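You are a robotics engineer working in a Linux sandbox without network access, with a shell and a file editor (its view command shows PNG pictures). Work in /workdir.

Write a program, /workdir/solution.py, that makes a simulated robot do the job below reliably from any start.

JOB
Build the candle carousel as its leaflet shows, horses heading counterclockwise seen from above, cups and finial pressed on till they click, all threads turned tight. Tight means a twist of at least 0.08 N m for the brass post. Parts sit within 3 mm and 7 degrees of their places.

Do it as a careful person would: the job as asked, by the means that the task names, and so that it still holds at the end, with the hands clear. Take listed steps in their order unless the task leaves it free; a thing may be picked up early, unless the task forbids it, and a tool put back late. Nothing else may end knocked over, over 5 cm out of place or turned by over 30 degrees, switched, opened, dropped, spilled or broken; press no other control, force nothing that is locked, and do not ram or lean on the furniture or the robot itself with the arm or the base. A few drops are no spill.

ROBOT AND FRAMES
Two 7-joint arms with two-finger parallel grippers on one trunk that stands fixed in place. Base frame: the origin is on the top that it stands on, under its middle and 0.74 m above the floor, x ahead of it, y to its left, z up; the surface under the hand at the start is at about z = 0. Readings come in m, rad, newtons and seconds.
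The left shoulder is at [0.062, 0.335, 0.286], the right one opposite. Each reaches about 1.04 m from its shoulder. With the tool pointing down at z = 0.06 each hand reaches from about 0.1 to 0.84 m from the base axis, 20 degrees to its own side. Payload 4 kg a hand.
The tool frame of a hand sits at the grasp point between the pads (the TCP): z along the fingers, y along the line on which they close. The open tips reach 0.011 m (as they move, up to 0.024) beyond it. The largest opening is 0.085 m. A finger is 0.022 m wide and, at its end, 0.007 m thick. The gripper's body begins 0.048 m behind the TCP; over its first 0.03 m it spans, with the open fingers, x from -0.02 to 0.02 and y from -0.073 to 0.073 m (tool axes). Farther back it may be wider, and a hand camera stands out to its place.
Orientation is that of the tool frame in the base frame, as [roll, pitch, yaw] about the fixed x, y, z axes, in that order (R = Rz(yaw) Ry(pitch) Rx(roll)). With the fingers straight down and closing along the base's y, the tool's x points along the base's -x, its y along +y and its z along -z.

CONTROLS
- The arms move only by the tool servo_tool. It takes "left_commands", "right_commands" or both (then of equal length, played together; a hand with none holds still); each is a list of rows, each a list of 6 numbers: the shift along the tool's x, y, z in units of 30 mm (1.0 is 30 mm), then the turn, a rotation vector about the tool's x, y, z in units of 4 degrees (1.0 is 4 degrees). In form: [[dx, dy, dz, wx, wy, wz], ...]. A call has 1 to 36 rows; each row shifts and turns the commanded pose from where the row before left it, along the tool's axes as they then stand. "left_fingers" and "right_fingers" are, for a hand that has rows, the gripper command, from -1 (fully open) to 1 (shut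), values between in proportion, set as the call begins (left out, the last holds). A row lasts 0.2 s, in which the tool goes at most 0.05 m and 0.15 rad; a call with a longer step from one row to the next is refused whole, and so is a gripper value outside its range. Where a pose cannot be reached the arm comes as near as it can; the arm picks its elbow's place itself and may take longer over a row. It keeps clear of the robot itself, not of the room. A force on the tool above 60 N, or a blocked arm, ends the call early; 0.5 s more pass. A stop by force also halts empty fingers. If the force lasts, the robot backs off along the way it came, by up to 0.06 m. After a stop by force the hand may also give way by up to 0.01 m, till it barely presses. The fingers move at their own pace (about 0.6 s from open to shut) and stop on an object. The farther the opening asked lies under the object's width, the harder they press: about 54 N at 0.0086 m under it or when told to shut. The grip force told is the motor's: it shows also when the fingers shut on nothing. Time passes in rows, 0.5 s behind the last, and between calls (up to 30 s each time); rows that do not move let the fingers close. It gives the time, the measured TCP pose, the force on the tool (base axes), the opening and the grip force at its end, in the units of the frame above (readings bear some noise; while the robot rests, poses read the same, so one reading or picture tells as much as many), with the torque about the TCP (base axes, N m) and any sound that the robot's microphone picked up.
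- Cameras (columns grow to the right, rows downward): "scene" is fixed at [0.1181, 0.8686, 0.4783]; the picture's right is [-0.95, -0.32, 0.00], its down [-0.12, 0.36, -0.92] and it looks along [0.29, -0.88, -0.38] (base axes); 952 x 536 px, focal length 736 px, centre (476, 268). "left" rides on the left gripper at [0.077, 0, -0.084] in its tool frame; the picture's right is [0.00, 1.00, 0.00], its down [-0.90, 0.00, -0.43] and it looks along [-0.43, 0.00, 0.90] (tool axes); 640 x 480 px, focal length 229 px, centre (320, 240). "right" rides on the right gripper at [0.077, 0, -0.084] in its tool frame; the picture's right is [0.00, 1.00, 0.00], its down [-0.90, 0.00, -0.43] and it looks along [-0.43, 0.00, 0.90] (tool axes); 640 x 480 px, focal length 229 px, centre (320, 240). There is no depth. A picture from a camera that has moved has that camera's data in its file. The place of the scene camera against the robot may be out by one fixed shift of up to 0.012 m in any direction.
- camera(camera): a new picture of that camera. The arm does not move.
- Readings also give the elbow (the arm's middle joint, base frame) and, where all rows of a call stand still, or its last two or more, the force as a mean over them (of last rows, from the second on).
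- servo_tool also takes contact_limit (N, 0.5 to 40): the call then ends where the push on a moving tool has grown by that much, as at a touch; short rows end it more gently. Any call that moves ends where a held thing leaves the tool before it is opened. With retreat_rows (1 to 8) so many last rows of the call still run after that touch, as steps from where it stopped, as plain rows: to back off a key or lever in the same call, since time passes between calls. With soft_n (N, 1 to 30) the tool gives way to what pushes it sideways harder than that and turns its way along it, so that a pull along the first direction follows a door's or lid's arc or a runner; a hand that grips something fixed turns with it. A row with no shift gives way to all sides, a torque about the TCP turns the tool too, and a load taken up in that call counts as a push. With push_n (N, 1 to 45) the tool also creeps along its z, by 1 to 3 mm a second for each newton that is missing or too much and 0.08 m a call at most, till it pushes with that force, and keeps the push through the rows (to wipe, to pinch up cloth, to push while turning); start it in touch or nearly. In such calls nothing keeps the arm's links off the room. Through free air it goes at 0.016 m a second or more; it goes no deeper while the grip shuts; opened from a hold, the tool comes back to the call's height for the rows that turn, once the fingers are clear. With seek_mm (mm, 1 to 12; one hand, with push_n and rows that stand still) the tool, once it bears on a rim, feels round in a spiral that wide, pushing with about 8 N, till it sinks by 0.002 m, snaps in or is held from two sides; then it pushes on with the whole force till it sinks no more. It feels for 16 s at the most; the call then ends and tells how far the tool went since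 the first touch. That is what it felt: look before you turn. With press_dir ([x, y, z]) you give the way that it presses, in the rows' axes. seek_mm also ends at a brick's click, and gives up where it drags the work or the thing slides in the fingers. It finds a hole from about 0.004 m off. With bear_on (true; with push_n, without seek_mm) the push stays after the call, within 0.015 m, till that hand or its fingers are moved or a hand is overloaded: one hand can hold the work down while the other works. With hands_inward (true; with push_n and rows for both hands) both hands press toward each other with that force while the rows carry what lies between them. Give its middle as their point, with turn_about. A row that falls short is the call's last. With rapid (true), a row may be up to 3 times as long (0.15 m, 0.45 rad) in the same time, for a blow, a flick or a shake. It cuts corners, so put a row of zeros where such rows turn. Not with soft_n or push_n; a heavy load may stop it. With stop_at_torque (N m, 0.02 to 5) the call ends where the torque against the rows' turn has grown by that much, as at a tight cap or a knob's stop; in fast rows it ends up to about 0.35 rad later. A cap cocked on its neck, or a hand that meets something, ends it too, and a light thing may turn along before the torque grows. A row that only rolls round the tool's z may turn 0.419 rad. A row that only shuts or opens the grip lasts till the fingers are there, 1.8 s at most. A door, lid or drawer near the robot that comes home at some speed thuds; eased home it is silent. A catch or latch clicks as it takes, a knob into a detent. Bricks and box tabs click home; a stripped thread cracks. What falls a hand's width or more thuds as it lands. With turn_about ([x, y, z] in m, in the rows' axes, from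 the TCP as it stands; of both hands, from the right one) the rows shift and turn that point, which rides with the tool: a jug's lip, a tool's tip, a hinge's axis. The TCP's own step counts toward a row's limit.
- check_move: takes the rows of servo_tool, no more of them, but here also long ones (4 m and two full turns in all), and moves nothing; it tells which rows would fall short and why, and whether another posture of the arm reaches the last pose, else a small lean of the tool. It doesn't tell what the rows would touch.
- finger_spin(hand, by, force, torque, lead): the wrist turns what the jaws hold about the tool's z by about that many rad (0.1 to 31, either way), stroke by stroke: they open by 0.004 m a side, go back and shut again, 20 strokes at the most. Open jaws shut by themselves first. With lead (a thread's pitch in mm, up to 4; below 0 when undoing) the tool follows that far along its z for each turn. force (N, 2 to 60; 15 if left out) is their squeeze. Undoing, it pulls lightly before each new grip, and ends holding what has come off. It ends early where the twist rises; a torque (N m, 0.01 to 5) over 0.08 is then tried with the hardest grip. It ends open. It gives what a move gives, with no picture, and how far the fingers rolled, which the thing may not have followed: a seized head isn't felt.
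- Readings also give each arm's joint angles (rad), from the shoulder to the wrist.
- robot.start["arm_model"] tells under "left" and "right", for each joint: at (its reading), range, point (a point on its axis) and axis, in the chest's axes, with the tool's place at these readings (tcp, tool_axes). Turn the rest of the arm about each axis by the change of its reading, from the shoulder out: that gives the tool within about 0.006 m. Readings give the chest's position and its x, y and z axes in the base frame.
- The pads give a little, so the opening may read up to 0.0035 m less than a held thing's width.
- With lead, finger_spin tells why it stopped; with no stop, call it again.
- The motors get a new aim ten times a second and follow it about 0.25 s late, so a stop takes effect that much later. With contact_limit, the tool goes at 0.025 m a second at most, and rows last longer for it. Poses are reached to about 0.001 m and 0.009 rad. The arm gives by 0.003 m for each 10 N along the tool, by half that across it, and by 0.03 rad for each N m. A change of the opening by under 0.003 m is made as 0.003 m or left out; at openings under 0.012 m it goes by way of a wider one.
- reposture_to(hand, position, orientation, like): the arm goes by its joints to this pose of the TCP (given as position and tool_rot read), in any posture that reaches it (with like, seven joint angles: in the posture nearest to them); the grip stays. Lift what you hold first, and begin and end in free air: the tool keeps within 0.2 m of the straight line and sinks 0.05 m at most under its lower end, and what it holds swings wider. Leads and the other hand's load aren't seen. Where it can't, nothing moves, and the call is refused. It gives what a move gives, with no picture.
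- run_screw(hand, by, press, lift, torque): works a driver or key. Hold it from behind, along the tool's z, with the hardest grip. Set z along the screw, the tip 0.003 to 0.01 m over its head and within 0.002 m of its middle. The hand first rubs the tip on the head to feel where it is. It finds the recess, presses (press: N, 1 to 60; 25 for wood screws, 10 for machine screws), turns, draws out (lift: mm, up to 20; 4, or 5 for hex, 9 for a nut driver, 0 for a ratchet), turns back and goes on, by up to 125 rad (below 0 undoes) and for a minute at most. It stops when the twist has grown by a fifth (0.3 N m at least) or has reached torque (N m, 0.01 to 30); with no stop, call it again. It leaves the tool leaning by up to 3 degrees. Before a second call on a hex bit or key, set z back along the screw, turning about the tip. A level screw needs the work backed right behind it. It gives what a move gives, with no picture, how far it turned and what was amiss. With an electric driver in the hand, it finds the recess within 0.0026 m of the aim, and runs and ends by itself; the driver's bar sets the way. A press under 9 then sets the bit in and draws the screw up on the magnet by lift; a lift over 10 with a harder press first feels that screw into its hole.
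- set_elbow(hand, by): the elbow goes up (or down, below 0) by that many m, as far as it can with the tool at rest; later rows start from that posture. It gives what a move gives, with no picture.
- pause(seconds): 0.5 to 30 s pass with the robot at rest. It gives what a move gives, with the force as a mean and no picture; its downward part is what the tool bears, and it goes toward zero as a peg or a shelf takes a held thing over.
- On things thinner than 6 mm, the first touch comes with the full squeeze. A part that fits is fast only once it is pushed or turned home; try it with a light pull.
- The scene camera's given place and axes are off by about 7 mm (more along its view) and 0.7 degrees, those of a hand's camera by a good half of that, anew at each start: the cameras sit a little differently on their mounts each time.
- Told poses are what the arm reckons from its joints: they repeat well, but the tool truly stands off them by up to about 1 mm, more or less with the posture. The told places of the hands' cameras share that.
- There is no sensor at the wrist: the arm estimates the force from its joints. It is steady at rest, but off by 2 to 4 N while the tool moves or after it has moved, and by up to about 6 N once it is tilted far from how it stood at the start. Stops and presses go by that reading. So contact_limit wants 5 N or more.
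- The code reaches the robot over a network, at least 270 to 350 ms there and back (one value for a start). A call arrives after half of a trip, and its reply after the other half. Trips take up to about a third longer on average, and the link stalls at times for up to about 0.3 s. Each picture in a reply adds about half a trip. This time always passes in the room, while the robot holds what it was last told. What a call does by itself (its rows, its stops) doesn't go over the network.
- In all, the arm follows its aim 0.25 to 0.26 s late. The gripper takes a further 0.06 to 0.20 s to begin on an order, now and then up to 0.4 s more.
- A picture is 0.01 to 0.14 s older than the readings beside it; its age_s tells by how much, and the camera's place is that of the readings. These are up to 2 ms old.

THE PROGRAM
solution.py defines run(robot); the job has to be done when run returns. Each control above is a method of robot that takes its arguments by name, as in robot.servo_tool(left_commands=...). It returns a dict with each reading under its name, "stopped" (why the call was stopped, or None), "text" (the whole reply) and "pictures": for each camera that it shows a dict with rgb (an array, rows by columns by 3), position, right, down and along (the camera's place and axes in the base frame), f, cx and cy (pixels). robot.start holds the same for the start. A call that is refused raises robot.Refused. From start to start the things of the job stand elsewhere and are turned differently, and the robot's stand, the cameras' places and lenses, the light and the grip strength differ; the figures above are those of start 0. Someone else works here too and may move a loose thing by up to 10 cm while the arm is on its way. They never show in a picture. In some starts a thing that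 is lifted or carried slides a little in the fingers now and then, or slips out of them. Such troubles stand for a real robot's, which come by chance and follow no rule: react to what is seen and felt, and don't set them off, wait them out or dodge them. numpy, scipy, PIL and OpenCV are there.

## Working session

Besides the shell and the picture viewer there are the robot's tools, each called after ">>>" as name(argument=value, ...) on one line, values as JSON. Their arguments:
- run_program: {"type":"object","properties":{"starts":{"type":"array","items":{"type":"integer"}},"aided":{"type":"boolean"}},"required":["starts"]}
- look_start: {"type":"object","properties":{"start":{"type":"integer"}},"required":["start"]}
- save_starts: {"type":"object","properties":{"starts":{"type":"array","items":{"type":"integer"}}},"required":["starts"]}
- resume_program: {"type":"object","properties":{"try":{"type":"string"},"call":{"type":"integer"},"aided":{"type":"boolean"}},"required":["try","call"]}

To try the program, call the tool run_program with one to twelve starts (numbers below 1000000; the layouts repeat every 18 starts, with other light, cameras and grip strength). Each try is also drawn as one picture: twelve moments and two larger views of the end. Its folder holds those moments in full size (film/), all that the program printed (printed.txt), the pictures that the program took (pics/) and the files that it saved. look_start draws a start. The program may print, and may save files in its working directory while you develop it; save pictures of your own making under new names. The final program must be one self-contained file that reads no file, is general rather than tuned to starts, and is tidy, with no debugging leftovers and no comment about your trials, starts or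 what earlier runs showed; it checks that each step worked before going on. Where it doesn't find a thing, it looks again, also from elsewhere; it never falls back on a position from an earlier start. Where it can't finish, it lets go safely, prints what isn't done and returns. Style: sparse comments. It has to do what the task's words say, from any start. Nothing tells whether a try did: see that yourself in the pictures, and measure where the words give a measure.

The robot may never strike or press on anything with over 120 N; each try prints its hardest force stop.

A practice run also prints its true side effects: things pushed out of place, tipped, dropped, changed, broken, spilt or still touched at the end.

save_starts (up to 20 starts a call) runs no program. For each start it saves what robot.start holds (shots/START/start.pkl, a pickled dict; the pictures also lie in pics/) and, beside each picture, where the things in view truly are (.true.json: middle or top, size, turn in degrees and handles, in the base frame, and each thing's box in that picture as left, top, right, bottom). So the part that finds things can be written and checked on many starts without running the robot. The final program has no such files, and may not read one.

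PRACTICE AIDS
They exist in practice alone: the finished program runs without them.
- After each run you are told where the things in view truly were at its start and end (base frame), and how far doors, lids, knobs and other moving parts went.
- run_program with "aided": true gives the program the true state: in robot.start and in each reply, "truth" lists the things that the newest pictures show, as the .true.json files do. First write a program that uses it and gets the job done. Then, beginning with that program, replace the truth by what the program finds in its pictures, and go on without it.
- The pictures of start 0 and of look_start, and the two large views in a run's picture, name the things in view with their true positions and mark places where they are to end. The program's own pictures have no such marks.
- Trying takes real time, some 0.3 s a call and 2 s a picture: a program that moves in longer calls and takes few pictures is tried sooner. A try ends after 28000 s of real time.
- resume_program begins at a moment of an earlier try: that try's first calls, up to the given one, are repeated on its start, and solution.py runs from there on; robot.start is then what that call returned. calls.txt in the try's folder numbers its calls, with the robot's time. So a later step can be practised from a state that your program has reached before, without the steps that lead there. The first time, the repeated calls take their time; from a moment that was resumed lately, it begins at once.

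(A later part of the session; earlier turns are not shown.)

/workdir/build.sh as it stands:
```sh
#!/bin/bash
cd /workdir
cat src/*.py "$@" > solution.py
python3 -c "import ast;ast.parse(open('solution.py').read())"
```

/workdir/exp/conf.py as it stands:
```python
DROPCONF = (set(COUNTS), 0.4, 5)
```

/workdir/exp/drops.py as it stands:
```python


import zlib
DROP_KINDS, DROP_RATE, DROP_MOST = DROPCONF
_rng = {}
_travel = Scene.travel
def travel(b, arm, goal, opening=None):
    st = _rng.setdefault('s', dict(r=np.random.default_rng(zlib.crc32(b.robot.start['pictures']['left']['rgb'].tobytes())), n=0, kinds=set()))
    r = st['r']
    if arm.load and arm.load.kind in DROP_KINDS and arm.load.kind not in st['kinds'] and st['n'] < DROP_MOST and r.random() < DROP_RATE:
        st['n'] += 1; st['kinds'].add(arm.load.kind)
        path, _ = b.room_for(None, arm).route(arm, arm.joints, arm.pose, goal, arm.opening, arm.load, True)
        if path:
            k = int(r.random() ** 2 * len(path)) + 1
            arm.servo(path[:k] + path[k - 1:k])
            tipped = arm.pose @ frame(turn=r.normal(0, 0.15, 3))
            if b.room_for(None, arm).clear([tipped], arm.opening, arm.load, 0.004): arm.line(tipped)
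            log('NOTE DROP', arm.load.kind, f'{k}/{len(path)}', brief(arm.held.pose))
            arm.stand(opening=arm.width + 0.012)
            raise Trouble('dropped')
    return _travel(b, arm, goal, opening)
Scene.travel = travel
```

```bash
cd /workdir && cat src/f_plan.py src/c_arm.py
```

```text
# ---------------------------------------------------------------- grips and routes

HOVER, PLACE_HOVER, CARRY_HEIGHT = 0.055, 0.015, 0.045
PICK_GAP, RELEASE_GAP, SQUEEZE = 0.016, 0.007, 0.0086
STEEPEST = rad(62)
WALL = 0.77
PAD = 0.011
# Pinch point, yaws, width, how far the fingertips reach past that point, and a charge on the less sure grips.
PINCHES = {'cup': [((0, 0, 0.019), [0], 0.0208, 0.008, 0), ((0, 0, 0.023), [0], 0.0208, 0.007, 2)],
           'post': [((0, 0, 0.135), [0], 0.0118, 0.018, 0), ((0, 0, 0.05), [0], 0.0118, 0.008, 1)],
           'turntable': [((0, 0, 0.118), [0], 0.019, 0.014, 0), ((0, 0, 0.05), [0], 0.024, 0.012, 1)],
           'horse': [((-0.011, 0, 0.037), [0, PI], 0.012, 0.009, 0), ((0.008, 0, 0.039), [0, PI], 0.012, 0.009, 0),
                     ((-0.00125, 0, 0.025), [PI / 2, -PI / 2], 0.0425, 0.008, 3),
                     ((0, 0, 0.006), [PI / 2, -PI / 2], 0.034, 0.008, 4)],
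           'candle': [((0, 0, 0.04), [0], 0.0135, 0.012, 0), ((0, 0, 0.027), [0], 0.0135, 0.008, 2)],
           'canopy': [((0, 0, 0.038), [0], 0.0288, 0.007, 0)],
           'fan': [((0, 0, 0.022), [0], 0.0312, 0.008, 0)],
           'finial': [((0, 0, 0.028), [0], 0.0245, 0.009, 0)]}
Grip = namedtuple('Grip', 'pose width charge')
Transfer = namedtuple('Transfer', 'charge arm part seat pick place width hover', defaults=[None])


def twins(pose, kind):
    """The poses in which a part is as good as in this one."""
    return [pose] if kind == 'horse' else [pose @ spin(angle) for angle in rad(np.arange(0, 360, 15))]


def workable(pose, steepest=STEEPEST):
    return -pose[2, 2] > np.cos(steepest) and abs(pose[2, 1]) < 0.12


def grips(part):
    """Tool poses in the part's frame at which the fingers fit round it, their tips just above what it rests on."""
    skin, poses, bottom = part.at(np.eye(4)).points, twins(part.pose, part.kind), part.bottom
    for point, yaws, width, bite, charge in PINCHES[part.kind]:
        for yaw, tilt in itertools.product(yaws, rad(np.arange(-170, 181, 10))):
            pinch = tool_pose(point, yaw, tilt)
            seen = next((pose @ pinch for pose in poses if workable(pose @ pinch)), None)
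            if seen is None:
                continue
            height, down, aside = seen[2, 3] - bottom - 0.002, -seen[2, 2], max(abs(seen[2, 0]), 1e-6)
            edge = min(PAD, (height - min(bite, height / (down + aside)) * down) / aside)
            depth = min(bite, (height - edge * aside) / down)
            pose = pinch @ frame((np.sign(seen[2, 0]) * (PAD - edge), 0, depth - tip_reach(width)))
            if (hand_shape(width).clearance(pose, skin) > -0.0012
                    and hand_shape(width + RELEASE_GAP).clearance(pose, skin) > 0.001):
                yield Grip(pose, width, charge)


class Room:
    """Points that a hand and its load have to keep clear of."""

    def __init__(self, points):
        self.points = points[np.argsort(points[:, 2])].astype(np.float32)
        self.heights = self.points[:, 2].copy()

    def near(self, centre, radius):
        return Room(self.points[norm(self.points - centre, axis=1) < radius])

    def gap(self, shape, pose):
        corners = apply(pose, shape.all_corners)
        low, high = corners.min(0), corners.max(0)
        points = self.points[np.searchsorted(self.heights, low[2] - 0.03):]
        points = points[(points[:, 1] > low[1] - 0.03) & (points[:, 1] < high[1] + 0.03)]
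        return min(shape.clearance(pose, points), WALL - high[0]), low[2]

    def hand_gap(self, opening, pose):
        gap, lowest = self.gap(hand_shape(opening), pose)
        return gap if lowest > 0.001 else -1

    def clear(self, poses, opening, load, least):
        return all(self.hand_gap(opening, pose) > least
                   and (load is None or self.gap(load.shape, pose @ load.pose)[0] > least) for pose in poses)

    def arm_clear(self, arm, track, opening):
        along, tall = np.linspace(0, 1, 8)[:, None], self.points[np.searchsorted(self.heights, 0.17):]
        for joints in track[::-3]:
            tool, points, _ = arm.chain(joints)
            upper, fore = (points[k] + along * (points[k + 2] - points[k]) for k in (1, 3))
            if cdist(fore, tall).min() < 0.065 or hand_shape(opening).clearance(tool, upper, 0.1) < 0.07:
                return False
        return True

    def route(self, arm, joints, start, goal, opening, load=None, low=False):
        """A way up, across and down again, and the joint angles at its end."""
        step = 0.04 if load is None else 0.025
        lowest = 0.2 if load is None else 0.06 + start[2, 3] - load.at(start @ load.pose).bottom
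        for back, extra in itertools.product((0, 0.1), (0, 0.06, 0.12, 0.18, 0.24)):
            a, b = start @ frame((0, 0, -back)), goal @ frame((0, 0, -back))
            high_a, high_b = (shifted(pose, UP * max(0, lowest + extra - pose[2, 3])) for pose in (a, b))
            if not self.clear(through([start, a, high_a], step) + through([high_b, b, goal], step), opening, load, 0.002):
                continue
            for turns in (0, 1, -1):
                across = [high_a] + arm.sweep(high_a, high_b, turns, step)
                path = through([start, a, *across, b, goal], step)
                track = arm.follow(joints, path)
                if track and self.clear(across[1:-1], opening, load, 0.015) and self.arm_clear(arm, track, opening):
                    if low:
                        sunk = through([start, a, *self.sink(across, a, b, opening, load), b, goal], step)
                        sunk_track = arm.follow(joints, sunk)
                        if sunk_track and self.arm_clear(arm, sunk_track, opening) and arm.reaches([sunk]):
                            return sunk, sunk_track[-1]
                    return path, track[-1]
        return None, None

    def sink(self, poses, start, end, opening, load):
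        """The poses lowered as far as is safe, down to the height at which things are carried."""
        def safe(pose):
            return load.at(pose @ load.pose).bottom > CARRY_HEIGHT and self.clear([pose], opening, load, 0.02)

        heights = [pose[2, 3] - 0.015 * next(k for k in itertools.count() if not safe(shifted(pose, UP * -0.015 * (k + 1))))
                   for pose in poses]
        heights[0], heights[-1] = max(heights[0], start[2, 3]), max(heights[-1], end[2, 3])
        return [shifted(pose, UP * (z - pose[2, 3])) for pose, z in zip(poses, ndimage.maximum_filter1d(heights, 3))]


def stances(arms, poses, grip, gap, room, steepest=STEEPEST):
    """For each arm the tool poses that leave room for the hand, with what speaks against them."""
    poses = [pose @ grip.pose for pose in poses if workable(pose @ grip.pose, steepest)]
    found = {arm: [] for arm in arms}
    for pose, ease in zip(poses, zip(*[arm.posture(poses)[1] for arm in arms if poses])):
        free = room.hand_gap(grip.width + gap, pose) if max(ease) > 0 else 0
        if free > 0.0025 and room.hand_gap(grip.width, pose) > 0.0025:
            charge = (tilt_of(pose) / 0.9) ** 2 - min(pose[2, 0], 0) + 3 * ramp(free, 0.012, 0.002)
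            for arm, room_left in zip(arms, ease):
                if room_left > 0:
                    found[arm].append((charge + 2 * ramp(room_left, 0.6, 0), pose))
    return found


def options(arms, parts, seats, room_for, steepest=STEEPEST):
    """All pairs of a stance at a part and one at a seat with the same grip, the best first."""
    kind, places, pairs = parts[0].kind, {}, []
    others = room_for(parts[0] if len({part.original for part in parts}) == 1 else None)
    rooms = [others.near(seat[:3, 3], 0.42) for seat in seats]
    for part in parts:
        room = room_for(part).near(part.middle, 0.42)
        for grip in grips(part):
            key = np.round(grip.pose, 4).tobytes()
            if key not in places:
                places[key] = [stances(arms, twins(seat, kind), grip, RELEASE_GAP, rooms[number], steepest)
                               for number, seat in enumerate(seats)]
            if any(found[arm] for found in places[key] for arm in arms):
                picks = stances(arms, twins(part.pose, kind), grip, PICK_GAP, room)
                pairs += [Transfer(grip.charge + pick[0] + 1.5 * place[0], arm, part, seat, pick[1], place[1], grip.width)
                          for arm in arms for seat, found in zip(seats, places[key])
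                          for place in found[arm] for pick in picks[arm]]
    return sorted(pairs, key=lambda plan: plan.charge)


def fetching(plan):
    """Steps for rehearse: goal, opening, load, and whether to go straight."""
    above, wide = shifted(plan.pick, plan.hover), plan.width + PICK_GAP
    load = plan.part.at(inverse(plan.pick) @ plan.part.pose)
    return [(above, wide, None, False), (plan.pick, wide, None, True), (above, plan.width, load, True)]


def placing(place, width, load, entry):
    return [(shifted(place, UP * (entry + PLACE_HOVER)), width, load, False), (place, width + RELEASE_GAP, None, True)]


def rehearse(arm, room, steps):
    """The legs for the steps, as far as they can be made."""
    legs, joints, start = [], arm.joints, arm.pose
    for goal, opening, load, straight in steps:
        if straight:
            leg = blend(start, goal, 0.02)
            track = room.clear(leg, opening, load, 0.001) and arm.follow(joints, leg)
            joints = track[-1] if track and room.arm_clear(arm, track, opening) else None
        else:
            leg, joints = room.route(arm, joints, start, goal, opening, load)
        if joints is None:
            break
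        legs.append(leg)
        start = goal
    return legs


def first_feasible(plans, room_for, entry, patience=40):
    """The first of the transfers that clears everything and that the robot says it can follow."""
    strikes = Counter()
    for plan in plans:
        pick, place = (plan.arm, id(plan.pick)), (plan.arm, id(plan.place))
        if strikes[pick] >= 3 or strikes[place] >= 2:
            continue
        room = room_for(plan.part, plan.arm)
        for slant in (0, 0.6, -0.6):
            plan = plan._replace(hover=HOVER * (UP + slant * np.cross(plan.pick[:3, 1], UP)))
            steps = fetching(plan)
            legs = rehearse(plan.arm, room, steps + placing(plan.place, plan.width, steps[-1][2], entry))
            if len(legs) >= 3:
                break
        if len(legs) == 5 and plan.arm.reaches(legs):
            return plan
        if len(legs) < 3 or len(legs) == 5 and not plan.arm.reaches(legs[:3]):
            strikes[pick] += 3
        else:
            strikes.update([pick, place])
        patience -= 1
        if not patience:
            break
    return None


def onward(arm, seats, room, entry, steepest=STEEPEST):
    """The best of the seats for the load as it is held, and the tool's pose there."""
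    grip = Grip(inverse(arm.load.pose), arm.width, 0)
    found = [(charge, seat, place) for seat in seats for charge, place in stances(
        [arm], twins(seat, arm.load.kind), grip, RELEASE_GAP, room.near(seat[:3, 3], 0.42), steepest)[arm]]
    for _, seat, place in sorted(found, key=lambda choice: choice[0])[:30]:
        legs = rehearse(arm, room, placing(place, arm.width, arm.load, entry))
        if len(legs) == 2 and arm.reaches(legs):
            return seat, place
    return None


def pinch_from_above(arms, part, room_for):
    """A way to take hold of an upright part where it stands, with the fingers straight down."""
    for plan in options(arms, [part], [part.pose], room_for, 0.05):
        plan = plan._replace(hover=UP * HOVER)
        legs = tilt_of(plan.pick) < 0.05 and rehearse(plan.arm, room_for(part, plan.arm), fetching(plan)[:2])
        if legs and len(legs) == 2 and plan.arm.reaches(legs):
            return plan
    return None


def dragging(arms, part, room_for):
    """An arm, its pose with the shut fingertips on top of the part, and a shift that takes the part into the open."""
    room, points = room_for(part).near(part.middle, 0.42), part.points
    top = points[np.argmax(points[:, 2] - 0.7 * norm((points - part.middle)[:, :2], axis=1))]

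    def freedom(shift):
        return sum(room.gap(part.shape, shifted(part.pose, shift * share))[0] for share in (0.2, 0.5, 1))

    touches = [tool_pose(top, yaw, tilt) @ frame((PAD * bool(tilt), 0, -tip_reach(0)))
               for tilt in rad([0, 25, 45]) for yaw in rad(np.arange(0, 360, 30))]
    for shift in sorted(ring(0.045, 0, 16), key=freedom, reverse=True)[:8]:
        for touch, arm in itertools.product(touches, arms):
            ends = [touch, shifted(touch, shift)]
            if arm.posture(ends)[1].min() > 0 and room.clear(ends, 0, None, 0.003):
                steps = [(shifted(touch, UP * 0.02), 0, None, False)] + [(end, 0, None, True) for end in ends]
                legs = rehearse(arm, room_for(part, arm), steps)
                if len(legs) == 3 and arm.reaches(legs):
                    return arm, touch, shift
    return None


# ---------------------------------------------------------------- arms

UPPER_ARM, FOREARM, WRIST = 0.4208, 0.3144, 0.3099
ROW_SHIFT, ROW_TURN, MOST_ROWS = 0.03, rad(4), 36


def tip_and_yaw(pose):
    tip = swing(-UP, pose[:3, 2])
    return tip, heading((frame(turn=-tip) @ pose)[:3, 0])


def tilt_of(pose):
    return PI - lean(pose)


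def shares(count):
    count = int(np.ceil(max(count, 1)))
    return np.arange(1, count + 1) / count


def blend(start, end, step=0.03, turn_step=0.12):
    """Poses along the straight line."""
    shift, turn = end[:3, 3] - start[:3, 3], rotvec(end @ inverse(start))
    return [frame(start[:3, 3] + s * shift, s * turn) @ frame(turn=rotvec(start))
            for s in shares(max(norm(shift) / step, norm(turn) / turn_step))]


def through(corners, step):
    """Poses along straight lines from corner to corner."""
    poses = [pose for a, b in zip(corners, corners[1:]) if norm(a - b) > 1e-6 for pose in blend(a, b, step * 1.2, 0.14)]
    return poses or corners[-1:]


def rows_through(start, poses):
    steps = [inverse(a) @ b for a, b in zip([start] + poses, poses)]
    return [np.r_[step[:3, 3] / ROW_SHIFT, rotvec(step) / ROW_TURN].tolist() for step in steps]


class Arm:
    def __init__(self, robot, side, readings):
        self.robot, self.side, self.readings = robot, side, readings
        self.sign = 1 if side == 'left' else -1
        model, chest = robot.start['arm_model'][side], np.array(robot.start['chest position'])
        self.zero, self.limits = np.array(model['at']), np.array(model['range'])
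        self.points, self.axes = np.array(model['point']) + chest, np.array(model['axis'])
        self.crosses = np.array([np.cross(np.eye(3), axis / norm(axis)) for axis in self.axes])
        self.tool = frame(model['tcp'] + chest, Rotation.from_matrix(np.transpose(model['tool_axes'])).as_rotvec())
        self.shoulder = np.r_[self.points[0, :2], chest[2]]
        self.home = tool_pose(self.shoulder + (0.25, 0.25 * self.sign, 0.07), rad(45) * self.sign)
        self.load, self.width, self.sounds = None, 0.0, ''

    def reading(self, name):
        return np.array(self.readings[f'{self.side}_{name}'], float)

    @property
    def pose(self):
        return frame(self.reading('position'), Rotation.from_euler('xyz', self.reading('tool_rot')).as_rotvec())

    @property
    def joints(self):
        return self.reading('joint angles')

    @property
    def opening(self):
        return float(self.reading('width'))

    @property
    def down(self):
        return (-self.pose[2, :3]).tolist()

    @property
    def held(self):
        """The load, which is kept in the tool's frame, where it now is in the room."""
        return self.load and self.load.at(self.pose @ self.load.pose)

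    @property
    def grips(self):
        return abs(self.opening - self.width) < 0.0035

    def chain(self, joints):
        """The tool's pose, and a point and the direction of each joint's axis."""
        angles = (joints - self.zero)[:, None, None]
        turns = np.eye(3) + np.sin(angles) * self.crosses + (1 - np.cos(angles)) * self.crosses @ self.crosses
        links = np.tile(np.eye(4), (7, 1, 1))
        links[:, :3, :3], links[:, :3, 3] = turns, self.points - np.einsum('kij,kj->ki', turns, self.points)
        for k in range(1, 7):
            links[k] = links[k - 1] @ links[k]
        return (links[6] @ self.tool, np.einsum('kij,kj->ki', links[:, :3, :3], self.points) + links[:, :3, 3],
                np.einsum('kij,kj->ki', links[:, :3, :3], self.axes))

    def follow(self, joints, poses):
        """The joint angles that the arm will take along the poses; None near a limit or a singular posture."""
        track = [joints]
        margin = np.minimum(0.05, np.abs(self.limits - joints[:, None]) - 0.01)
        for pose in poses:
            for _ in range(2):
                tool, points, axes = self.chain(joints)
                jacobian = np.vstack([np.cross(axes, tool[:3, 3] - points).T, axes.T])
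                turn = pose[:3, :3] @ tool[:3, :3].T
                miss = np.r_[pose[:3, 3] - tool[:3, 3], (turn - turn.T)[[2, 0, 1], [1, 2, 0]] / 2]
                joints = joints + jacobian.T @ np.linalg.solve(jacobian @ jacobian.T + 1e-5 * np.eye(6), miss)
            if (((self.limits - joints[:, None]) * (-1, 1) < margin).any() or joints[3] < min(0.3, track[0][3] - 0.05)
                    or np.abs(joints - track[-1]).max() > 0.3):
                return None
            track.append(joints)
        return track[1:]

    def posture(self, poses):
        """For each pose the joint angles with the elbow up, and the room that they leave to the limits."""
        poses = np.reshape(poses, (-1, 4, 4))
        out = poses[:, :3, 3] - WRIST * poses[:, :3, 2] - self.shoulder
        span, azimuth = norm(out, axis=1), np.arctan2(out[:, 1], out[:, 0])
        bend = np.arccos(np.clip((span ** 2 - UPPER_ARM ** 2 - FOREARM ** 2) / (2 * UPPER_ARM * FOREARM), -1, 1))
        dip = np.arccos(out[:, 2] / span) + np.arctan2(UPPER_ARM * np.sin(bend), FOREARM + UPPER_ARM * np.cos(bend))
        m = Rotation.from_euler('ZY', np.stack([azimuth, dip], 1)).inv().as_matrix() @ poses[:, :3, :3]
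        flip = np.where(m[:, 0, 2] < -np.abs(m[:, 1, 2]), -1, 1)
        twist, roll = np.arctan2(flip * m[:, 1, 2], flip * m[:, 0, 2]), np.arctan2(-flip * m[:, 2, 1], flip * m[:, 2, 0])
        pitch = flip * np.arccos(np.clip(m[:, 2, 2], -1, 1))
        room = np.min([(2.5 - bend) * 2, bend - 0.3, 2.3 - np.abs(azimuth), 2 - np.abs(pitch), 3 - np.abs(roll),
                       0.15 + np.maximum(pitch, 0), np.hypot(out[:, 0], out[:, 1]) * 5 - 0.5], axis=0)
        return np.stack([-azimuth * self.sign, dip - bend, 0 * dip, bend, twist * self.sign, pitch,
                         roll * self.sign], 1), room

    def sweep(self, start, end, turns, step):
        """Poses that swing the wrist round the shoulder, with so many extra full turns of the hand."""
        ends = []
        for pose in (start, end):
            out = (pose[:3, 3] - WRIST * pose[:3, 2] - self.shoulder)[:2]
            tip, yaw = tip_and_yaw(spin(-heading(out)) @ pose)
            ends.append(np.array([heading(out), norm(out), pose[2, 3], tip[0], tip[1], yaw]))
        change = ends[1] - ends[0]
        change[5] = wrap(change[5]) + 2 * PI * turns
        radius = max(norm(pose[:2, 3] - self.shoulder[:2]) for pose in (start, end))
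        way = norm([change[0] * radius, change[1], change[2]]) + WRIST * norm(change[3:5])
        poses = []
        for share in shares(max(way / step, (abs(change[0]) + norm(change[3:5]) + abs(change[5])) / 0.135)):
            azimuth, out, z, tip_x, tip_y, yaw = ends[0] + share * change
            pose = spin(azimuth) @ frame((out, 0, z), (tip_x, tip_y, 0)) @ tool_pose((0, 0, 0), yaw)
            poses.append(shifted(pose, (*(self.shoulder + WRIST * pose[:3, 2])[:2], 0)))
        return poses

    def take(self, reply):
        self.readings.update({name: value for name, value in reply.items() if name.startswith(self.side)})
        self.sounds += str(reply.get('heard', ''))
        return reply

    def servo(self, poses, opening=None, **options):
        """Runs through the poses and returns the last reply; only a move that feels its way may end early."""
        if opening is not None:
            options[f'{self.side}_fingers'] = float(np.clip(1 - opening / 0.0425, -1, 1))
        for part in np.array_split(np.array(poses), -(-len(poses) // MOST_ROWS)):
            rows = rows_through(self.pose, list(part))
            if norm(rows[0][:3]) * ROW_SHIFT > 0.049 or norm(rows[0][3:]) * ROW_TURN > 0.149:
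                raise Trouble('the arm fell short')
            reply = self.take(self.robot.servo_tool(**{f'{self.side}_commands': rows}, **options))
            if self.load and ('left the tool' in str(reply['stopped']) or self.opening < self.width - 0.005):
                raise Trouble(f'the {self.load.kind} slipped out')
            if reply['stopped'] and options.keys().isdisjoint({'contact_limit', 'push_n'}):
                raise Trouble(reply['stopped'])
            if reply['stopped']:
                break
        return reply

    def line(self, goal, step=0.03, **options):
        return self.servo(blend(self.pose, goal, step), **options)

    def rise(self, height, step=0.02, **options):
        return self.line(shifted(self.pose, UP * height), step, **options)

    def stand(self, rows=3, **options):
        return self.servo([self.pose] * rows, **options)

    def reaches(self, legs):
        """Asks the robot whether it can follow the legs of a way."""
        spacing = sum(map(len, legs)) / (MOST_ROWS - len(legs))
        poses = [leg[int(round(s * len(leg))) - 1] for leg in legs for s in shares(len(leg) / max(spacing, 1))]
        try:
            reply = self.robot.check_move(**{f'{self.side}_commands': rows_through(self.pose, poses)})
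        except self.robot.Refused:
            return False
        return 'fall short' not in reply['text']

    def reposture(self, pose):
        angles = Rotation.from_matrix(pose[:3, :3]).as_euler('xyz')
        self.take(self.robot.reposture_to(hand=self.side, position=pose[:3, 3].tolist(), orientation=angles.tolist(),
                                          like=self.posture(pose)[0][0].tolist()))
```

```bash
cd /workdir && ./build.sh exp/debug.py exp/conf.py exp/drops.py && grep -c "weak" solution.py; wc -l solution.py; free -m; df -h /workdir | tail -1
```

```text
0
1940 solution.py
               total        used        free      shared  buff/cache   available
Mem:            3984         270        3811          13          54        3714
Swap:              0           0           0
/dev/vda        252G  1.9G   80G   3% /
```

>>> run_program(starts=[60,61,66,67,68,45,38], aided=true)

```text
start 60: the program ran to its end; ended at 1681 s after 575 calls; force stops 0; side effects: fountain fork1 was pushed out of place; picture: runs/023_start60/film.png
truly, at the start (base frame, m): carousel base middle [0.333, 0.17, 0.016], turned -90.0 degrees; carousel turntable middle [0.237, 0.51, 0.067], turned -166.0 degrees; carousel horse middle [0.296, 0.322, 0.029], turned 135.0 degrees; carousel horse middle [0.101, 0.245, 0.029], turned -170.0 degrees; carousel horse middle [0.34, 0.454, 0.029], turned -68.0 degrees; striped canopy middle [0.455, 0.355, 0.021], turned -94.0 degrees; wooden fan middle [0.433, -0.055, 0.013], turned -80.0 degrees; short red candle middle [0.199, 0.087, 0.027], turned -144.0 degrees; short red candle middle [0.223, -0.077, 0.027], turned -24.0 degrees; short red candle middle [0.346, -0.189, 0.027], turned -87.0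 degrees; brass post middle [0.458, 0.497, 0.086], turned 28.0 degrees; yellow finial middle [0.501, 0.164, 0.012], turned 139.0 degrees; candle cup middle [0.217, 0.317, 0.013], turned -172.0 degrees; candle cup middle [0.123, -0.003, 0.013], turned 125.0 degrees; candle cup middle [0.189, -0.249, 0.013], turned -27.0 degrees; candle cup middle [0.194, -0.158, 0.013], turned -143.0 degrees
truly, at the end (base frame, m): carousel base middle [0.341, 0.17, 0.016], turned -103.0 degrees; carousel turntable middle [0.341, 0.169, 0.103], turned 92.0 degrees; carousel horse middle [0.38, 0.171, 0.069], turned 92.0 degrees; carousel horse middle [0.323, 0.135, 0.069], turned -28.0 degrees; carousel horse middle [0.321, 0.202, 0.069], turned -147.0 degrees; striped canopy middle [0.455, 0.355, 0.021], turned -94.0 degrees; wooden fan middle [0.433, -0.055, 0.013], turned -80.0 degrees; short red candle middle [0.257, 0.167, 0.029], turned 16.0 degrees; short red candle middle [0.412, 0.214, 0.061], turned -19.0 degrees; short red candle middle [0.386, 0.098, 0.061], turned -140.0 degrees; short red candle middle [0.27, 0.126, 0.061], turned -158.0 degrees; brass post middle [0.341, 0.17, 0.108], turned -116.0 degrees; yellow finial middle [0.501, 0.164, 0.012], turned 139.0 degrees; candle cup middle [0.297, 0.241, 0.035], turned -103.0 degrees; candle cup middle [0.27, 0.126, 0.035], turned -22.0 degrees; candle cup middle [0.413, 0.214, 0.035], turned 6.0 degrees
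Trouble: dropped
Trouble: dropped
Trouble: the hand did not get there
Trouble: the hand did not get there
Trouble: the hand did not get there
Trouble: the hand did not get there
Trouble: the hand did not get there
Trouble: the hand did not get there
Trouble: the hand did not get there
Not done: candle, canopy, fan, finial

start 61: the program ran to its end; ended at 2335 s after 760 calls; force stops 0; side effects: none; picture: runs/023_start61/film.png
truly, at the start (base frame, m): carousel base middle [0.333, 0.07, 0.016], turned -90.0 degrees; carousel turntable middle [0.286, 0.382, 0.067], turned 123.0 degrees; carousel horse middle [0.195, 0.507, 0.029], turned 119.0 degrees; carousel horse middle [0.251, 0.226, 0.029], turned -66.0 degrees; carousel horse middle [0.404, 0.452, 0.029], turned -72.0 degrees; striped canopy middle [0.457, 0.27, 0.021], turned -107.0 degrees; wooden fan middle [0.433, -0.155, 0.013], turned -80.0 degrees; short red candle middle [0.157, -0.338, 0.027], turned 77.0 degrees; short red candle middle [0.143, -0.005, 0.027], turned -12.0 degrees; short red candle middle [0.243, -0.209, 0.027], turned -62.0 degrees; short red candle middle [0.202, -0.005, 0.027], turned 102.0 degrees; brass post middle [0.464, 0.394, 0.086], turned -3.0 degrees; yellow finial middle [0.488, -0.003, 0.012], turned 106.0 degrees; candle cup middle [0.137, 0.104, 0.013], turned -10.0 degrees; candle cup middle [0.183, -0.133, 0.013], turned 137.0 degrees; candle cup middle [0.122, -0.081, 0.013], turned -180.0 degrees
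truly, at the end (base frame, m): carousel base middle [0.327, 0.067, 0.016], turned -92.0 degrees; carousel turntable middle [0.327, 0.067, 0.103], turned -32.0 degrees; carousel horse middle [0.306, 0.037, 0.055], turned -74.0 degrees; striped canopy middle [0.326, 0.067, 0.127], turned 59.0 degrees; wooden fan middle [0.327, 0.067, 0.161], turned 43.0 degrees; short red candle middle [0.27, 0.129, 0.061], turned 76.0 degrees; short red candle middle [0.384, 0.006, 0.061], turned -67.0 degrees; short red candle middle [0.389, 0.124, 0.061], turned -64.0 degrees; short red candle middle [0.265, 0.01, 0.061], turned -51.0 degrees; brass post middle [0.327, 0.067, 0.108], turned -72.0 degrees; yellow finial middle [0.327, 0.067, 0.205], turned 44.0 degrees; candle cup middle [0.389, 0.124, 0.035], turned 14.0 degrees; candle cup middle [0.266, 0.01, 0.035], turned 44.0 degrees; candle cup middle [0.384, 0.006, 0.035], turned 69.0 degrees; fountain base middle [0.333, -0.63, 0.054], turned -90.0 degrees; steel tower middle [0.443, -0.445, 0.066], turned -90.0 degrees
Trouble: dropped
Trouble: the post did not come tight
Trouble: dropped
Trouble: dropped
Trouble: the hand did not get there
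Trouble: dropped
Trouble: dropped
The carousel is built.

start 66: the program ran to its end; ended at 2478 s after 850 calls; force stops 0; side effects: none; picture: runs/023_start66/film.png
truly, at the start (base frame, m): carousel base middle [0.333, 0.27, 0.016], turned -90.0 degrees; carousel turntable middle [0.337, 0.482, 0.067], turned 179.0 degrees; carousel horse middle [0.287, 0.583, 0.029], turned -54.0 degrees; carousel horse middle [0.391, 0.612, 0.029], turned -103.0 degrees; carousel horse middle [0.503, 0.28, 0.029], turned -90.0 degrees; striped canopy middle [0.483, 0.45, 0.021], turned -90.0 degrees; wooden fan middle [0.433, 0.045, 0.013], turned -80.0 degrees; short red candle middle [0.5, 0.213, 0.027], turned -76.0 degrees; short red candle middle [0.106, 0.139, 0.027], turned 5.0 degrees; short red candle middle [0.225, 0.108, 0.027], turned -20.0 degrees; short red candle middle [0.093, 0.247, 0.027], turned 50.0 degrees; brass post middle [0.53, 0.564, 0.086], turned -12.0 degrees; yellow finial middle [0.464, 0.587, 0.012], turned 5.0 degrees; candle cup middle [0.187, 0.352, 0.013], turned -50.0 degrees; candle cup middle [0.06, 0.16, 0.013], turned -102.0 degrees; candle cup middle [0.186, 0.23, 0.013], turned 7.0 degrees
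truly, at the end (base frame, m): carousel base middle [0.341, 0.273, 0.016], turned -97.0 degrees; carousel turntable middle [0.341, 0.273, 0.103], turned 85.0 degrees; carousel horse middle [0.32, 0.241, 0.069], turned -35.0 degrees; carousel horse middle [0.325, 0.308, 0.069], turned -156.0 degrees; carousel horse middle [0.38, 0.269, 0.069], turned 84.0 degrees; striped canopy middle [0.342, 0.273, 0.127], turned -136.0 degrees; wooden fan middle [0.342, 0.273, 0.161], turned -2.0 degrees; short red candle middle [0.408, 0.324, 0.061], turned -158.0 degrees; short red candle middle [0.275, 0.221, 0.061], turned -152.0 degrees; short red candle middle [0.393, 0.206, 0.061], turned -16.0 degrees; short red candle middle [0.29, 0.34, 0.061], turned -32.0 degrees; brass post middle [0.341, 0.273, 0.108], turned -170.0 degrees; yellow finial middle [0.341, 0.273, 0.205], turned 76.0 degrees; candle cup middle [0.29, 0.339, 0.035], turned 45.0 degrees; candle cup middle [0.275, 0.222, 0.035], turned 98.0 degrees; candle cup middle [0.393, 0.206, 0.035], turned 71.0 degrees
Trouble: the cup is not in the fingers
Trouble: the hand did not get there
Trouble: dropped
Trouble: dropped
Trouble: the horse is not where it was
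Trouble: the horse is not where it was
Trouble: dropped
Trouble: dropped
Trouble: the finial slipped out
Trouble: dropped
The carousel is built.

start 67: the program ran to its end; ended at 1473 s after 513 calls; force stops 0; side effects: none; picture: runs/023_start67/film.png
truly, at the start (base frame, m): carousel base middle [0.333, 0.07, 0.016], turned -90.0 degrees; carousel turntable middle [0.279, 0.308, 0.067], turned -31.0 degrees; carousel horse middle [0.139, 0.159, 0.029], turned 71.0 degrees; carousel horse middle [0.384, 0.391, 0.029], turned 78.0 degrees; carousel horse middle [0.386, 0.502, 0.029], turned -64.0 degrees; striped canopy middle [0.483, 0.25, 0.021], turned -90.0 degrees; wooden fan middle [0.433, -0.155, 0.013], turned -80.0 degrees; short red candle middle [0.508, -0.022, 0.027], turned 100.0 degrees; short red candle middle [0.158, 0.077, 0.027], turned -155.0 degrees; short red candle middle [0.171, -0.285, 0.027], turned 12.0 degrees; short red candle middle [0.286, -0.289, 0.027], turned -84.0 degrees; brass post middle [0.463, 0.435, 0.086], turned 18.0 degrees; yellow finial middle [0.474, 0.369, 0.012], turned 63.0 degrees; candle cup middle [0.034, -0.115, 0.013], turned -168.0 degrees; candle cup middle [0.116, 0.017, 0.013], turned -173.0 degrees; candle cup middle [0.159, -0.117, 0.013], turned 177.0 degrees
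truly, at the end (base frame, m): carousel base middle [0.331, 0.075, 0.016], turned -90.0 degrees; carousel turntable middle [0.279, 0.308, 0.067], turned -31.0 degrees; carousel horse middle [0.139, 0.159, 0.029], turned 71.0 degrees; carousel horse middle [0.384, 0.391, 0.029], turned 78.0 degrees; carousel horse middle [0.386, 0.502, 0.029], turned -64.0 degrees; striped canopy middle [0.483, 0.25, 0.021], turned -90.0 degrees; wooden fan middle [0.433, -0.155, 0.013], turned -80.0 degrees; short red candle middle [0.508, -0.022, 0.027], turned 100.0 degrees; short red candle middle [0.158, 0.077, 0.027], turned -155.0 degrees; short red candle middle [0.171, -0.285, 0.027], turned 12.0 degrees; short red candle middle [0.286, -0.289, 0.027], turned -84.0 degrees; brass post middle [0.658, 0.519, 0.01], turned -77.0 degrees; yellow finial middle [0.474, 0.369, 0.012], turned 63.0 degrees; candle cup middle [0.39, 0.135, 0.035], turned 72.0 degrees; candle cup middle [0.272, 0.135, 0.035], turned 42.0 degrees; candle cup middle [0.271, 0.016, 0.035], turned -115.0 degrees
Trouble: dropped
Trouble: dropped
Not done: post, turntable, horse, candle, canopy, fan, finial

start 68: the program ran to its end; ended at 1576 s after 506 calls; force stops 0; side effects: none; picture: runs/023_start68/film.png
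truly, at the start (base frame, m): carousel base middle [0.333, -0.03, 0.016], turned -90.0 degrees; carousel turntable middle [0.2, 0.25, 0.067], turned 72.0 degrees; carousel horse middle [0.281, 0.118, 0.029], turned -172.0 degrees; carousel horse middle [0.166, 0.087, 0.029], turned 156.0 degrees; carousel horse middle [0.434, 0.338, 0.029], turned -39.0 degrees; striped canopy middle [0.41, 0.183, 0.021], turned -76.0 degrees; wooden fan middle [0.433, -0.255, 0.013], turned -80.0 degrees; short red candle middle [0.495, 0.083, 0.027], turned -7.0 degrees; short red candle middle [0.189, -0.099, 0.027], turned 29.0 degrees; short red candle middle [0.144, -0.078, 0.027], turned -97.0 degrees; brass post middle [0.517, 0.257, 0.086], turned 1.0 degrees; yellow finial middle [0.536, 0.313, 0.012], turned 34.0 degrees; candle cup middle [0.145, -0.399, 0.013], turned -157.0 degrees; candle cup middle [0.094, -0.199, 0.013], turned 162.0 degrees; candle cup middle [0.181, -0.013, 0.013], turned 83.0 degrees; candle cup middle [0.087, -0.018, 0.013], turned 42.0 degrees
truly, at the end (base frame, m): carousel base middle [0.33, -0.029, 0.016], turned -91.0 degrees; carousel turntable middle [0.33, -0.029, 0.103], turned -105.0 degrees; carousel horse middle [0.358, -0.001, 0.069], turned 136.0 degrees; carousel horse middle [0.292, -0.019, 0.069], turned -105.0 degrees; carousel horse middle [0.407, 0.078, 0.007], turned -3.0 degrees; striped canopy middle [0.41, 0.183, 0.021], turned -76.0 degrees; wooden fan middle [0.433, -0.255, 0.013], turned -80.0 degrees; short red candle middle [0.495, 0.083, 0.027], turned -7.0 degrees; short red candle middle [0.19, -0.098, 0.027], turned 31.0 degrees; short red candle middle [0.106, -0.09, 0.007], turned -70.0 degrees; short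 red candle middle [0.178, -0.181, 0.027], turned 28.0 degrees; yellow finial middle [0.536, 0.313, 0.012], turned 34.0 degrees; candle cup middle [0.388, -0.089, 0.035], turned 27.0 degrees; candle cup middle [0.272, 0.032, 0.035], turned 141.0 degrees; candle cup middle [0.39, 0.03, 0.035], turned -58.0 degrees; steel tower middle [0.443, -0.545, 0.066], turned -90.0 degrees
Trouble: dropped
Trouble: dropped
Trouble: the hand did not get there
Trouble: the hand did not get there
Trouble: the hand did not get there
Trouble: the hand did not get there
Trouble: the hand did not get there
Trouble: the hand did not get there
Trouble: the hand did not get there
Not done: horse, candle, canopy, fan, finial

start 45: the program ran to its end; ended at 1999 s after 678 calls; force stops 0; side effects: none; picture: runs/023_start45/film.png
truly, at the start (base frame, m): carousel base middle [0.333, -0.03, 0.016], turned -90.0 degrees; carousel turntable middle [0.264, 0.389, 0.067], turned 151.0 degrees; carousel horse middle [0.337, 0.247, 0.029], turned -58.0 degrees; carousel horse middle [0.21, 0.168, 0.029], turned 103.0 degrees; carousel horse middle [0.091, 0.027, 0.029], turned -69.0 degrees; striped canopy middle [0.447, 0.163, 0.021], turned -88.0 degrees; wooden fan middle [0.419, -0.261, 0.013], turned 2.0 degrees; short red candle middle [0.242, 0.112, 0.027], turned -98.0 degrees; short red candle middle [0.209, -0.354, 0.027], turned -114.0 degrees; short red candle middle [0.126, -0.11, 0.027], turned 155.0 degrees; short red candle middle [0.172, -0.475, 0.027], turned 41.0 degrees; brass post middle [0.406, 0.348, 0.086], turned -28.0 degrees; yellow finial middle [0.499, -0.05, 0.012], turned 157.0 degrees; candle cup middle [0.186, -0.085, 0.013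], turned -60.0 degrees; candle cup middle [0.163, 0.003, 0.013], turned -6.0 degrees; candle cup middle [0.077, -0.061, 0.013], turned 64.0 degrees
truly, at the end (base frame, m): carousel base middle [0.327, -0.031, 0.016], turned -96.0 degrees; carousel turntable middle [0.327, -0.03, 0.103], turned -143.0 degrees; carousel horse middle [0.304, 0.001, 0.069], turned -142.0 degrees; carousel horse middle [0.366, -0.026, 0.069], turned 97.0 degrees; carousel horse middle [0.312, -0.066, 0.069], turned -23.0 degrees; striped canopy middle [0.328, -0.03, 0.127], turned 128.0 degrees; wooden fan middle [0.328, -0.031, 0.161], turned 39.0 degrees; short red candle middle [0.262, -0.083, 0.061], turned -152.0 degrees; short red candle middle [0.393, 0.022, 0.061], turned -150.0 degrees; short red candle middle [0.274, 0.035, 0.061], turned 74.0 degrees; short red candle middle [0.38, -0.096, 0.061], turned -160.0 degrees; brass post middle [0.327, -0.031, 0.108], turned 173.0 degrees; yellow finial middle [0.327, -0.031, 0.205], turned 158.0 degrees; candle cup middle [0.274, 0.035, 0.035], turned -144.0 degrees; candle cup middle [0.38, -0.096, 0.035], turned 138.0 degrees; candle cup middle [0.392, 0.022, 0.035], turned 147.0 degrees
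Trouble: dropped
Trouble: dropped
Trouble: dropped
Trouble: dropped
Trouble: dropped
The carousel is built.

start 38: the program ran to its end; ended at 2112 s after 707 calls; force stops 0; side effects: none; picture: runs/023_start38/film.png
truly, at the start (base frame, m): carousel base middle [0.333, 0.07, 0.016], turned -90.0 degrees; carousel turntable middle [0.309, 0.297, 0.067], turned 74.0 degrees; carousel horse middle [0.185, 0.218, 0.029], turned -170.0 degrees; carousel horse middle [0.116, 0.247, 0.029], turned 75.0 degrees; carousel horse middle [0.306, 0.46, 0.029], turned -118.0 degrees; striped canopy middle [0.483, 0.25, 0.021], turned -90.0 degrees; wooden fan middle [0.433, -0.155, 0.013], turned -80.0 degrees; short red candle middle [0.19, 0.003, 0.027], turned -160.0 degrees; short red candle middle [0.167, 0.107, 0.027], turned -87.0 degrees; short red candle middle [0.204, -0.285, 0.027], turned -155.0 degrees; short red candle middle [0.194, -0.065, 0.027], turned 177.0 degrees; brass post middle [0.53, 0.394, 0.086], turned 17.0 degrees; yellow finial middle [0.492, 0.141, 0.012], turned -76.0 degrees; candle cup middle [0.102, 0.052, 0.013], turned -37.0 degrees; candle cup middle [0.218, -0.13, 0.013], turned -11.0 degrees; candle cup middle [0.069, -0.184, 0.013], turned 152.0 degrees
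truly, at the end (base frame, m): carousel base middle [0.334, 0.07, 0.016], turned -90.0 degrees; carousel turntable middle [0.334, 0.07, 0.103], turned -32.0 degrees; carousel horse middle [0.221, 0.087, 0.022], turned 107.0 degrees; carousel horse middle [0.373, 0.068, 0.069], turned 90.0 degrees; carousel horse middle [0.316, 0.104, 0.069], turned -152.0 degrees; striped canopy middle [0.483, 0.25, 0.021], turned -90.0 degrees; wooden fan middle [0.433, -0.155, 0.013], turned -80.0 degrees; short red candle middle [0.19, 0.003, 0.027], turned -160.0 degrees; short red candle middle [0.167, 0.107, 0.027], turned -87.0 degrees; short red candle middle [0.204, -0.285, 0.027], turned -155.0 degrees; short red candle middle [0.194, -0.065, 0.027], turned 177.0 degrees; brass post middle [0.334, 0.07, 0.108], turned -130.0 degrees; yellow finial middle [0.492, 0.141, 0.012], turned -76.0 degrees; candle cup middle [0.274, 0.13, 0.035], turned -67.0 degrees; candle cup middle [0.394, 0.011, 0.035], turned -146.0 degrees; candle cup middle [0.275, 0.011, 0.035], turned -178.0 degrees
Trouble: dropped
Trouble: the horse does not go in
Trouble: a horse is missing
Trouble: a horse is missing
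Trouble: a horse is missing
Trouble: a horse is missing
Trouble: a horse is missing
Trouble: a horse is missing
Trouble: a horse is missing
Trouble: a horse is missing
Not done: horse, candle, canopy, fan, finial
```

```bash
cd /workdir && cat stats.py | head -40; for s in 60 68; do echo "=== $s"; grep -n -E "NOTE|PRINT|^==| plan " runs/023_start$s/log.txt | tail -32 | cut -c1-230; done
```

```text
import re,sys,numpy as np
num=r'(-?[\d.]+)'
for run in sys.argv[1:]:
    kind=None; out=[]; n=0
    for l in open(f'runs/{run}/log.txt'):
        if l.startswith('=='): kind=l.split()[1]; n=0; out.append('\n '+kind[:4])
        m=re.search(r'TRUTH \[([^\]]*)\].*?\(mine \[([^\]]*)\]',l)
        d=np.array(m[1].split(),float)-np.array(m[2].split(),float) if m else None
        f=lambda d:'?' if d is None or abs(d).max()>25 else '%.0f,%.0f,%.0f'%tuple(d+0.0)
        if l.startswith(' plan'): out.append(l.split()[1][0]+re.search(r'tilts (\S+)',l)[1])
        if l.startswith(' hover'): out.append('hov'+' '.join(re.findall(r' (-?\d\.\d\d)',l.split('TRUTH')[0])))
        if l.startswith(' in hand'):
            n+=1
            if n>0: out.append('hand '+f(d))
        if l.startswith(' base'): out.append('B%s %s'%(re.search(r'snug (\S+)',l)[1],f(d).rsplit(',',1)[0]))
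        if 'seek' in l: out.append('SEEK')
        if 'snap' in l: out.append('snap'+re.search(r'push_n=(\d+)|$',l)[0][7:])
        if l.startswith(' placed'): out.append('pl '+' '.join(re.findall(r' (-?\d\.\d\d)',l.split('TRUTH')[0])))
        if l.startswith(' set down'): out.append('SETDOWN')
        if l.startswith('NOTE'): out.append('*'+l[5:].strip()[:150].replace('  ',' '))
        if l.startswith('Traceback'): out.append('CRASH')
        if l.startswith('PRINT'): out.append('!!'+l[6:].strip().replace('Trouble: ','')[:40])
    print(run,' | '.join(out).replace('| \n','\n'))
=== 60
484:NOTE found candle  [261.6 142.5  28.6] yaw 105.4 lean 90.0 TRUTH [255. 168.  29.] z [0.02, 0.038] yaw 15.0 tilt 90 (mine [254.7 167.4  28.6])
486:== candle state389 real 1300
487: plan left charge 0.00 part [222.4 -77.5   0. ] yaw 0.0 lean 0.0 tilts 0/0 cam 0.0 w 0.0135
513:== candle state408 real 1415
514: plan left charge 0.00 part [  22.2 -163.     0. ] yaw 0.0 lean 0.0 tilts 0/0 cam 0.0 w 0.0135
539:== candle state426 real 1478
540: plan right charge 0.56 part [ 345.4 -190.3    0. ] yaw 0.0 lean 0.0 tilts 10/10 cam -0.2 w 0.0135
564:== candle state443 real 1535
565:NOTE drag candle
567:PRINT Trouble: the hand did not get there
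579:== candle state476 real 1746
580:NOTE drag candle
581:PRINT Trouble: the hand did not get there
593:== candle state487 real 1789
594:NOTE drag candle
595:PRINT Trouble: the hand did not get there
606:NOTE found candle  [ 270.7 -778.7    6.6] yaw -91.1 lean 90.0 TRUTH [386.  98.  61.] z [0.034, 0.087] yaw -140.0 tilt 0 (mine [ 270.1 -804.5    6.6])
618:NOTE found candle  [ 220.7 -770.7    6.6] yaw -93.0 lean 90.0 TRUTH [386.  98.  61.] z [0.034, 0.087] yaw -140.0 tilt 0 (mine [ 219.4 -796.4    6.6])
620:== candle state508 real 1859
621: plan right charge 2.86 part [ 220.7 -770.7    6.6] yaw -93.0 lean 90.0 tilts 0/0 cam 0.0 w 0.0135
637:== candle state524 real 1911
638: plan right charge 3.84 part [179.9 -66.    6.6] yaw -17.7 lean 90.1 tilts 50/40 cam -0.8 w 0.0135
649:PRINT Trouble: the hand did not get there
656:== candle state540 real 1974
659:PRINT Trouble: the hand did not get there
666:== candle state549 real 2023
668:PRINT Trouble: the hand did not get there
674:NOTE gone fan False [432.4 -55.8   0. ] yaw 9.9 lean 0.0
676:== candle state558 real 2063
678:PRINT Trouble: the hand did not get there
685:== candle state567 real 2107
693:PRINT Not done: candle, canopy, fan, finial
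=== 68
427:NOTE turn
428:NOTE drag horse
429:PRINT Trouble: the hand did not get there
441:== horse state342 real 1298
442:NOTE turn
443:NOTE drag horse
444:PRINT Trouble: the hand did not get there
495:NOTE found horse  [408.1 106.7   7.2] yaw -2.9 lean 91.0 TRUTH [407.  78.   7.] z [-0.001, 0.014] yaw -3.0 tilt 91 (mine [407.2  78.2   6.7])
508:NOTE found horse  [406.9 106.3   7.2] yaw -2.2 lean 91.0 TRUTH [407.  78.   7.] z [-0.001, 0.014] yaw -3.0 tilt 91 (mine [406.3  77.8   6.7])
510:== horse state401 real 1568
511:NOTE turn
512:NOTE drag horse
513:PRINT Trouble: the hand did not get there
525:== horse state412 real 1623
526:NOTE turn
527:NOTE drag horse
528:PRINT Trouble: the hand did not get there
540:== horse state423 real 1662
541:NOTE turn
542:NOTE drag horse
543:PRINT Trouble: the hand did not get there
596:NOTE found horse  [407.  106.8   7.2] yaw -2.6 lean 91.0 TRUTH [407.  78.   7.] z [-0.001, 0.014] yaw -3.0 tilt 91 (mine [406.2  78.3   6.7])
609:NOTE found horse  [406.9 106.3   7.2] yaw -2.4 lean 91.0 TRUTH [407.  78.   7.] z [-0.001, 0.014] yaw -3.0 tilt 91 (mine [406.3  77.9   6.7])
611:== horse state484 real 1925
612:NOTE turn
613:NOTE drag horse
614:PRINT Trouble: the hand did not get there
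626:== horse state495 real 1977
627:NOTE turn
628:NOTE drag horse
629:PRINT Trouble: the hand did not get there
641:PRINT Not done: horse, candle, canopy, fan, finial
```

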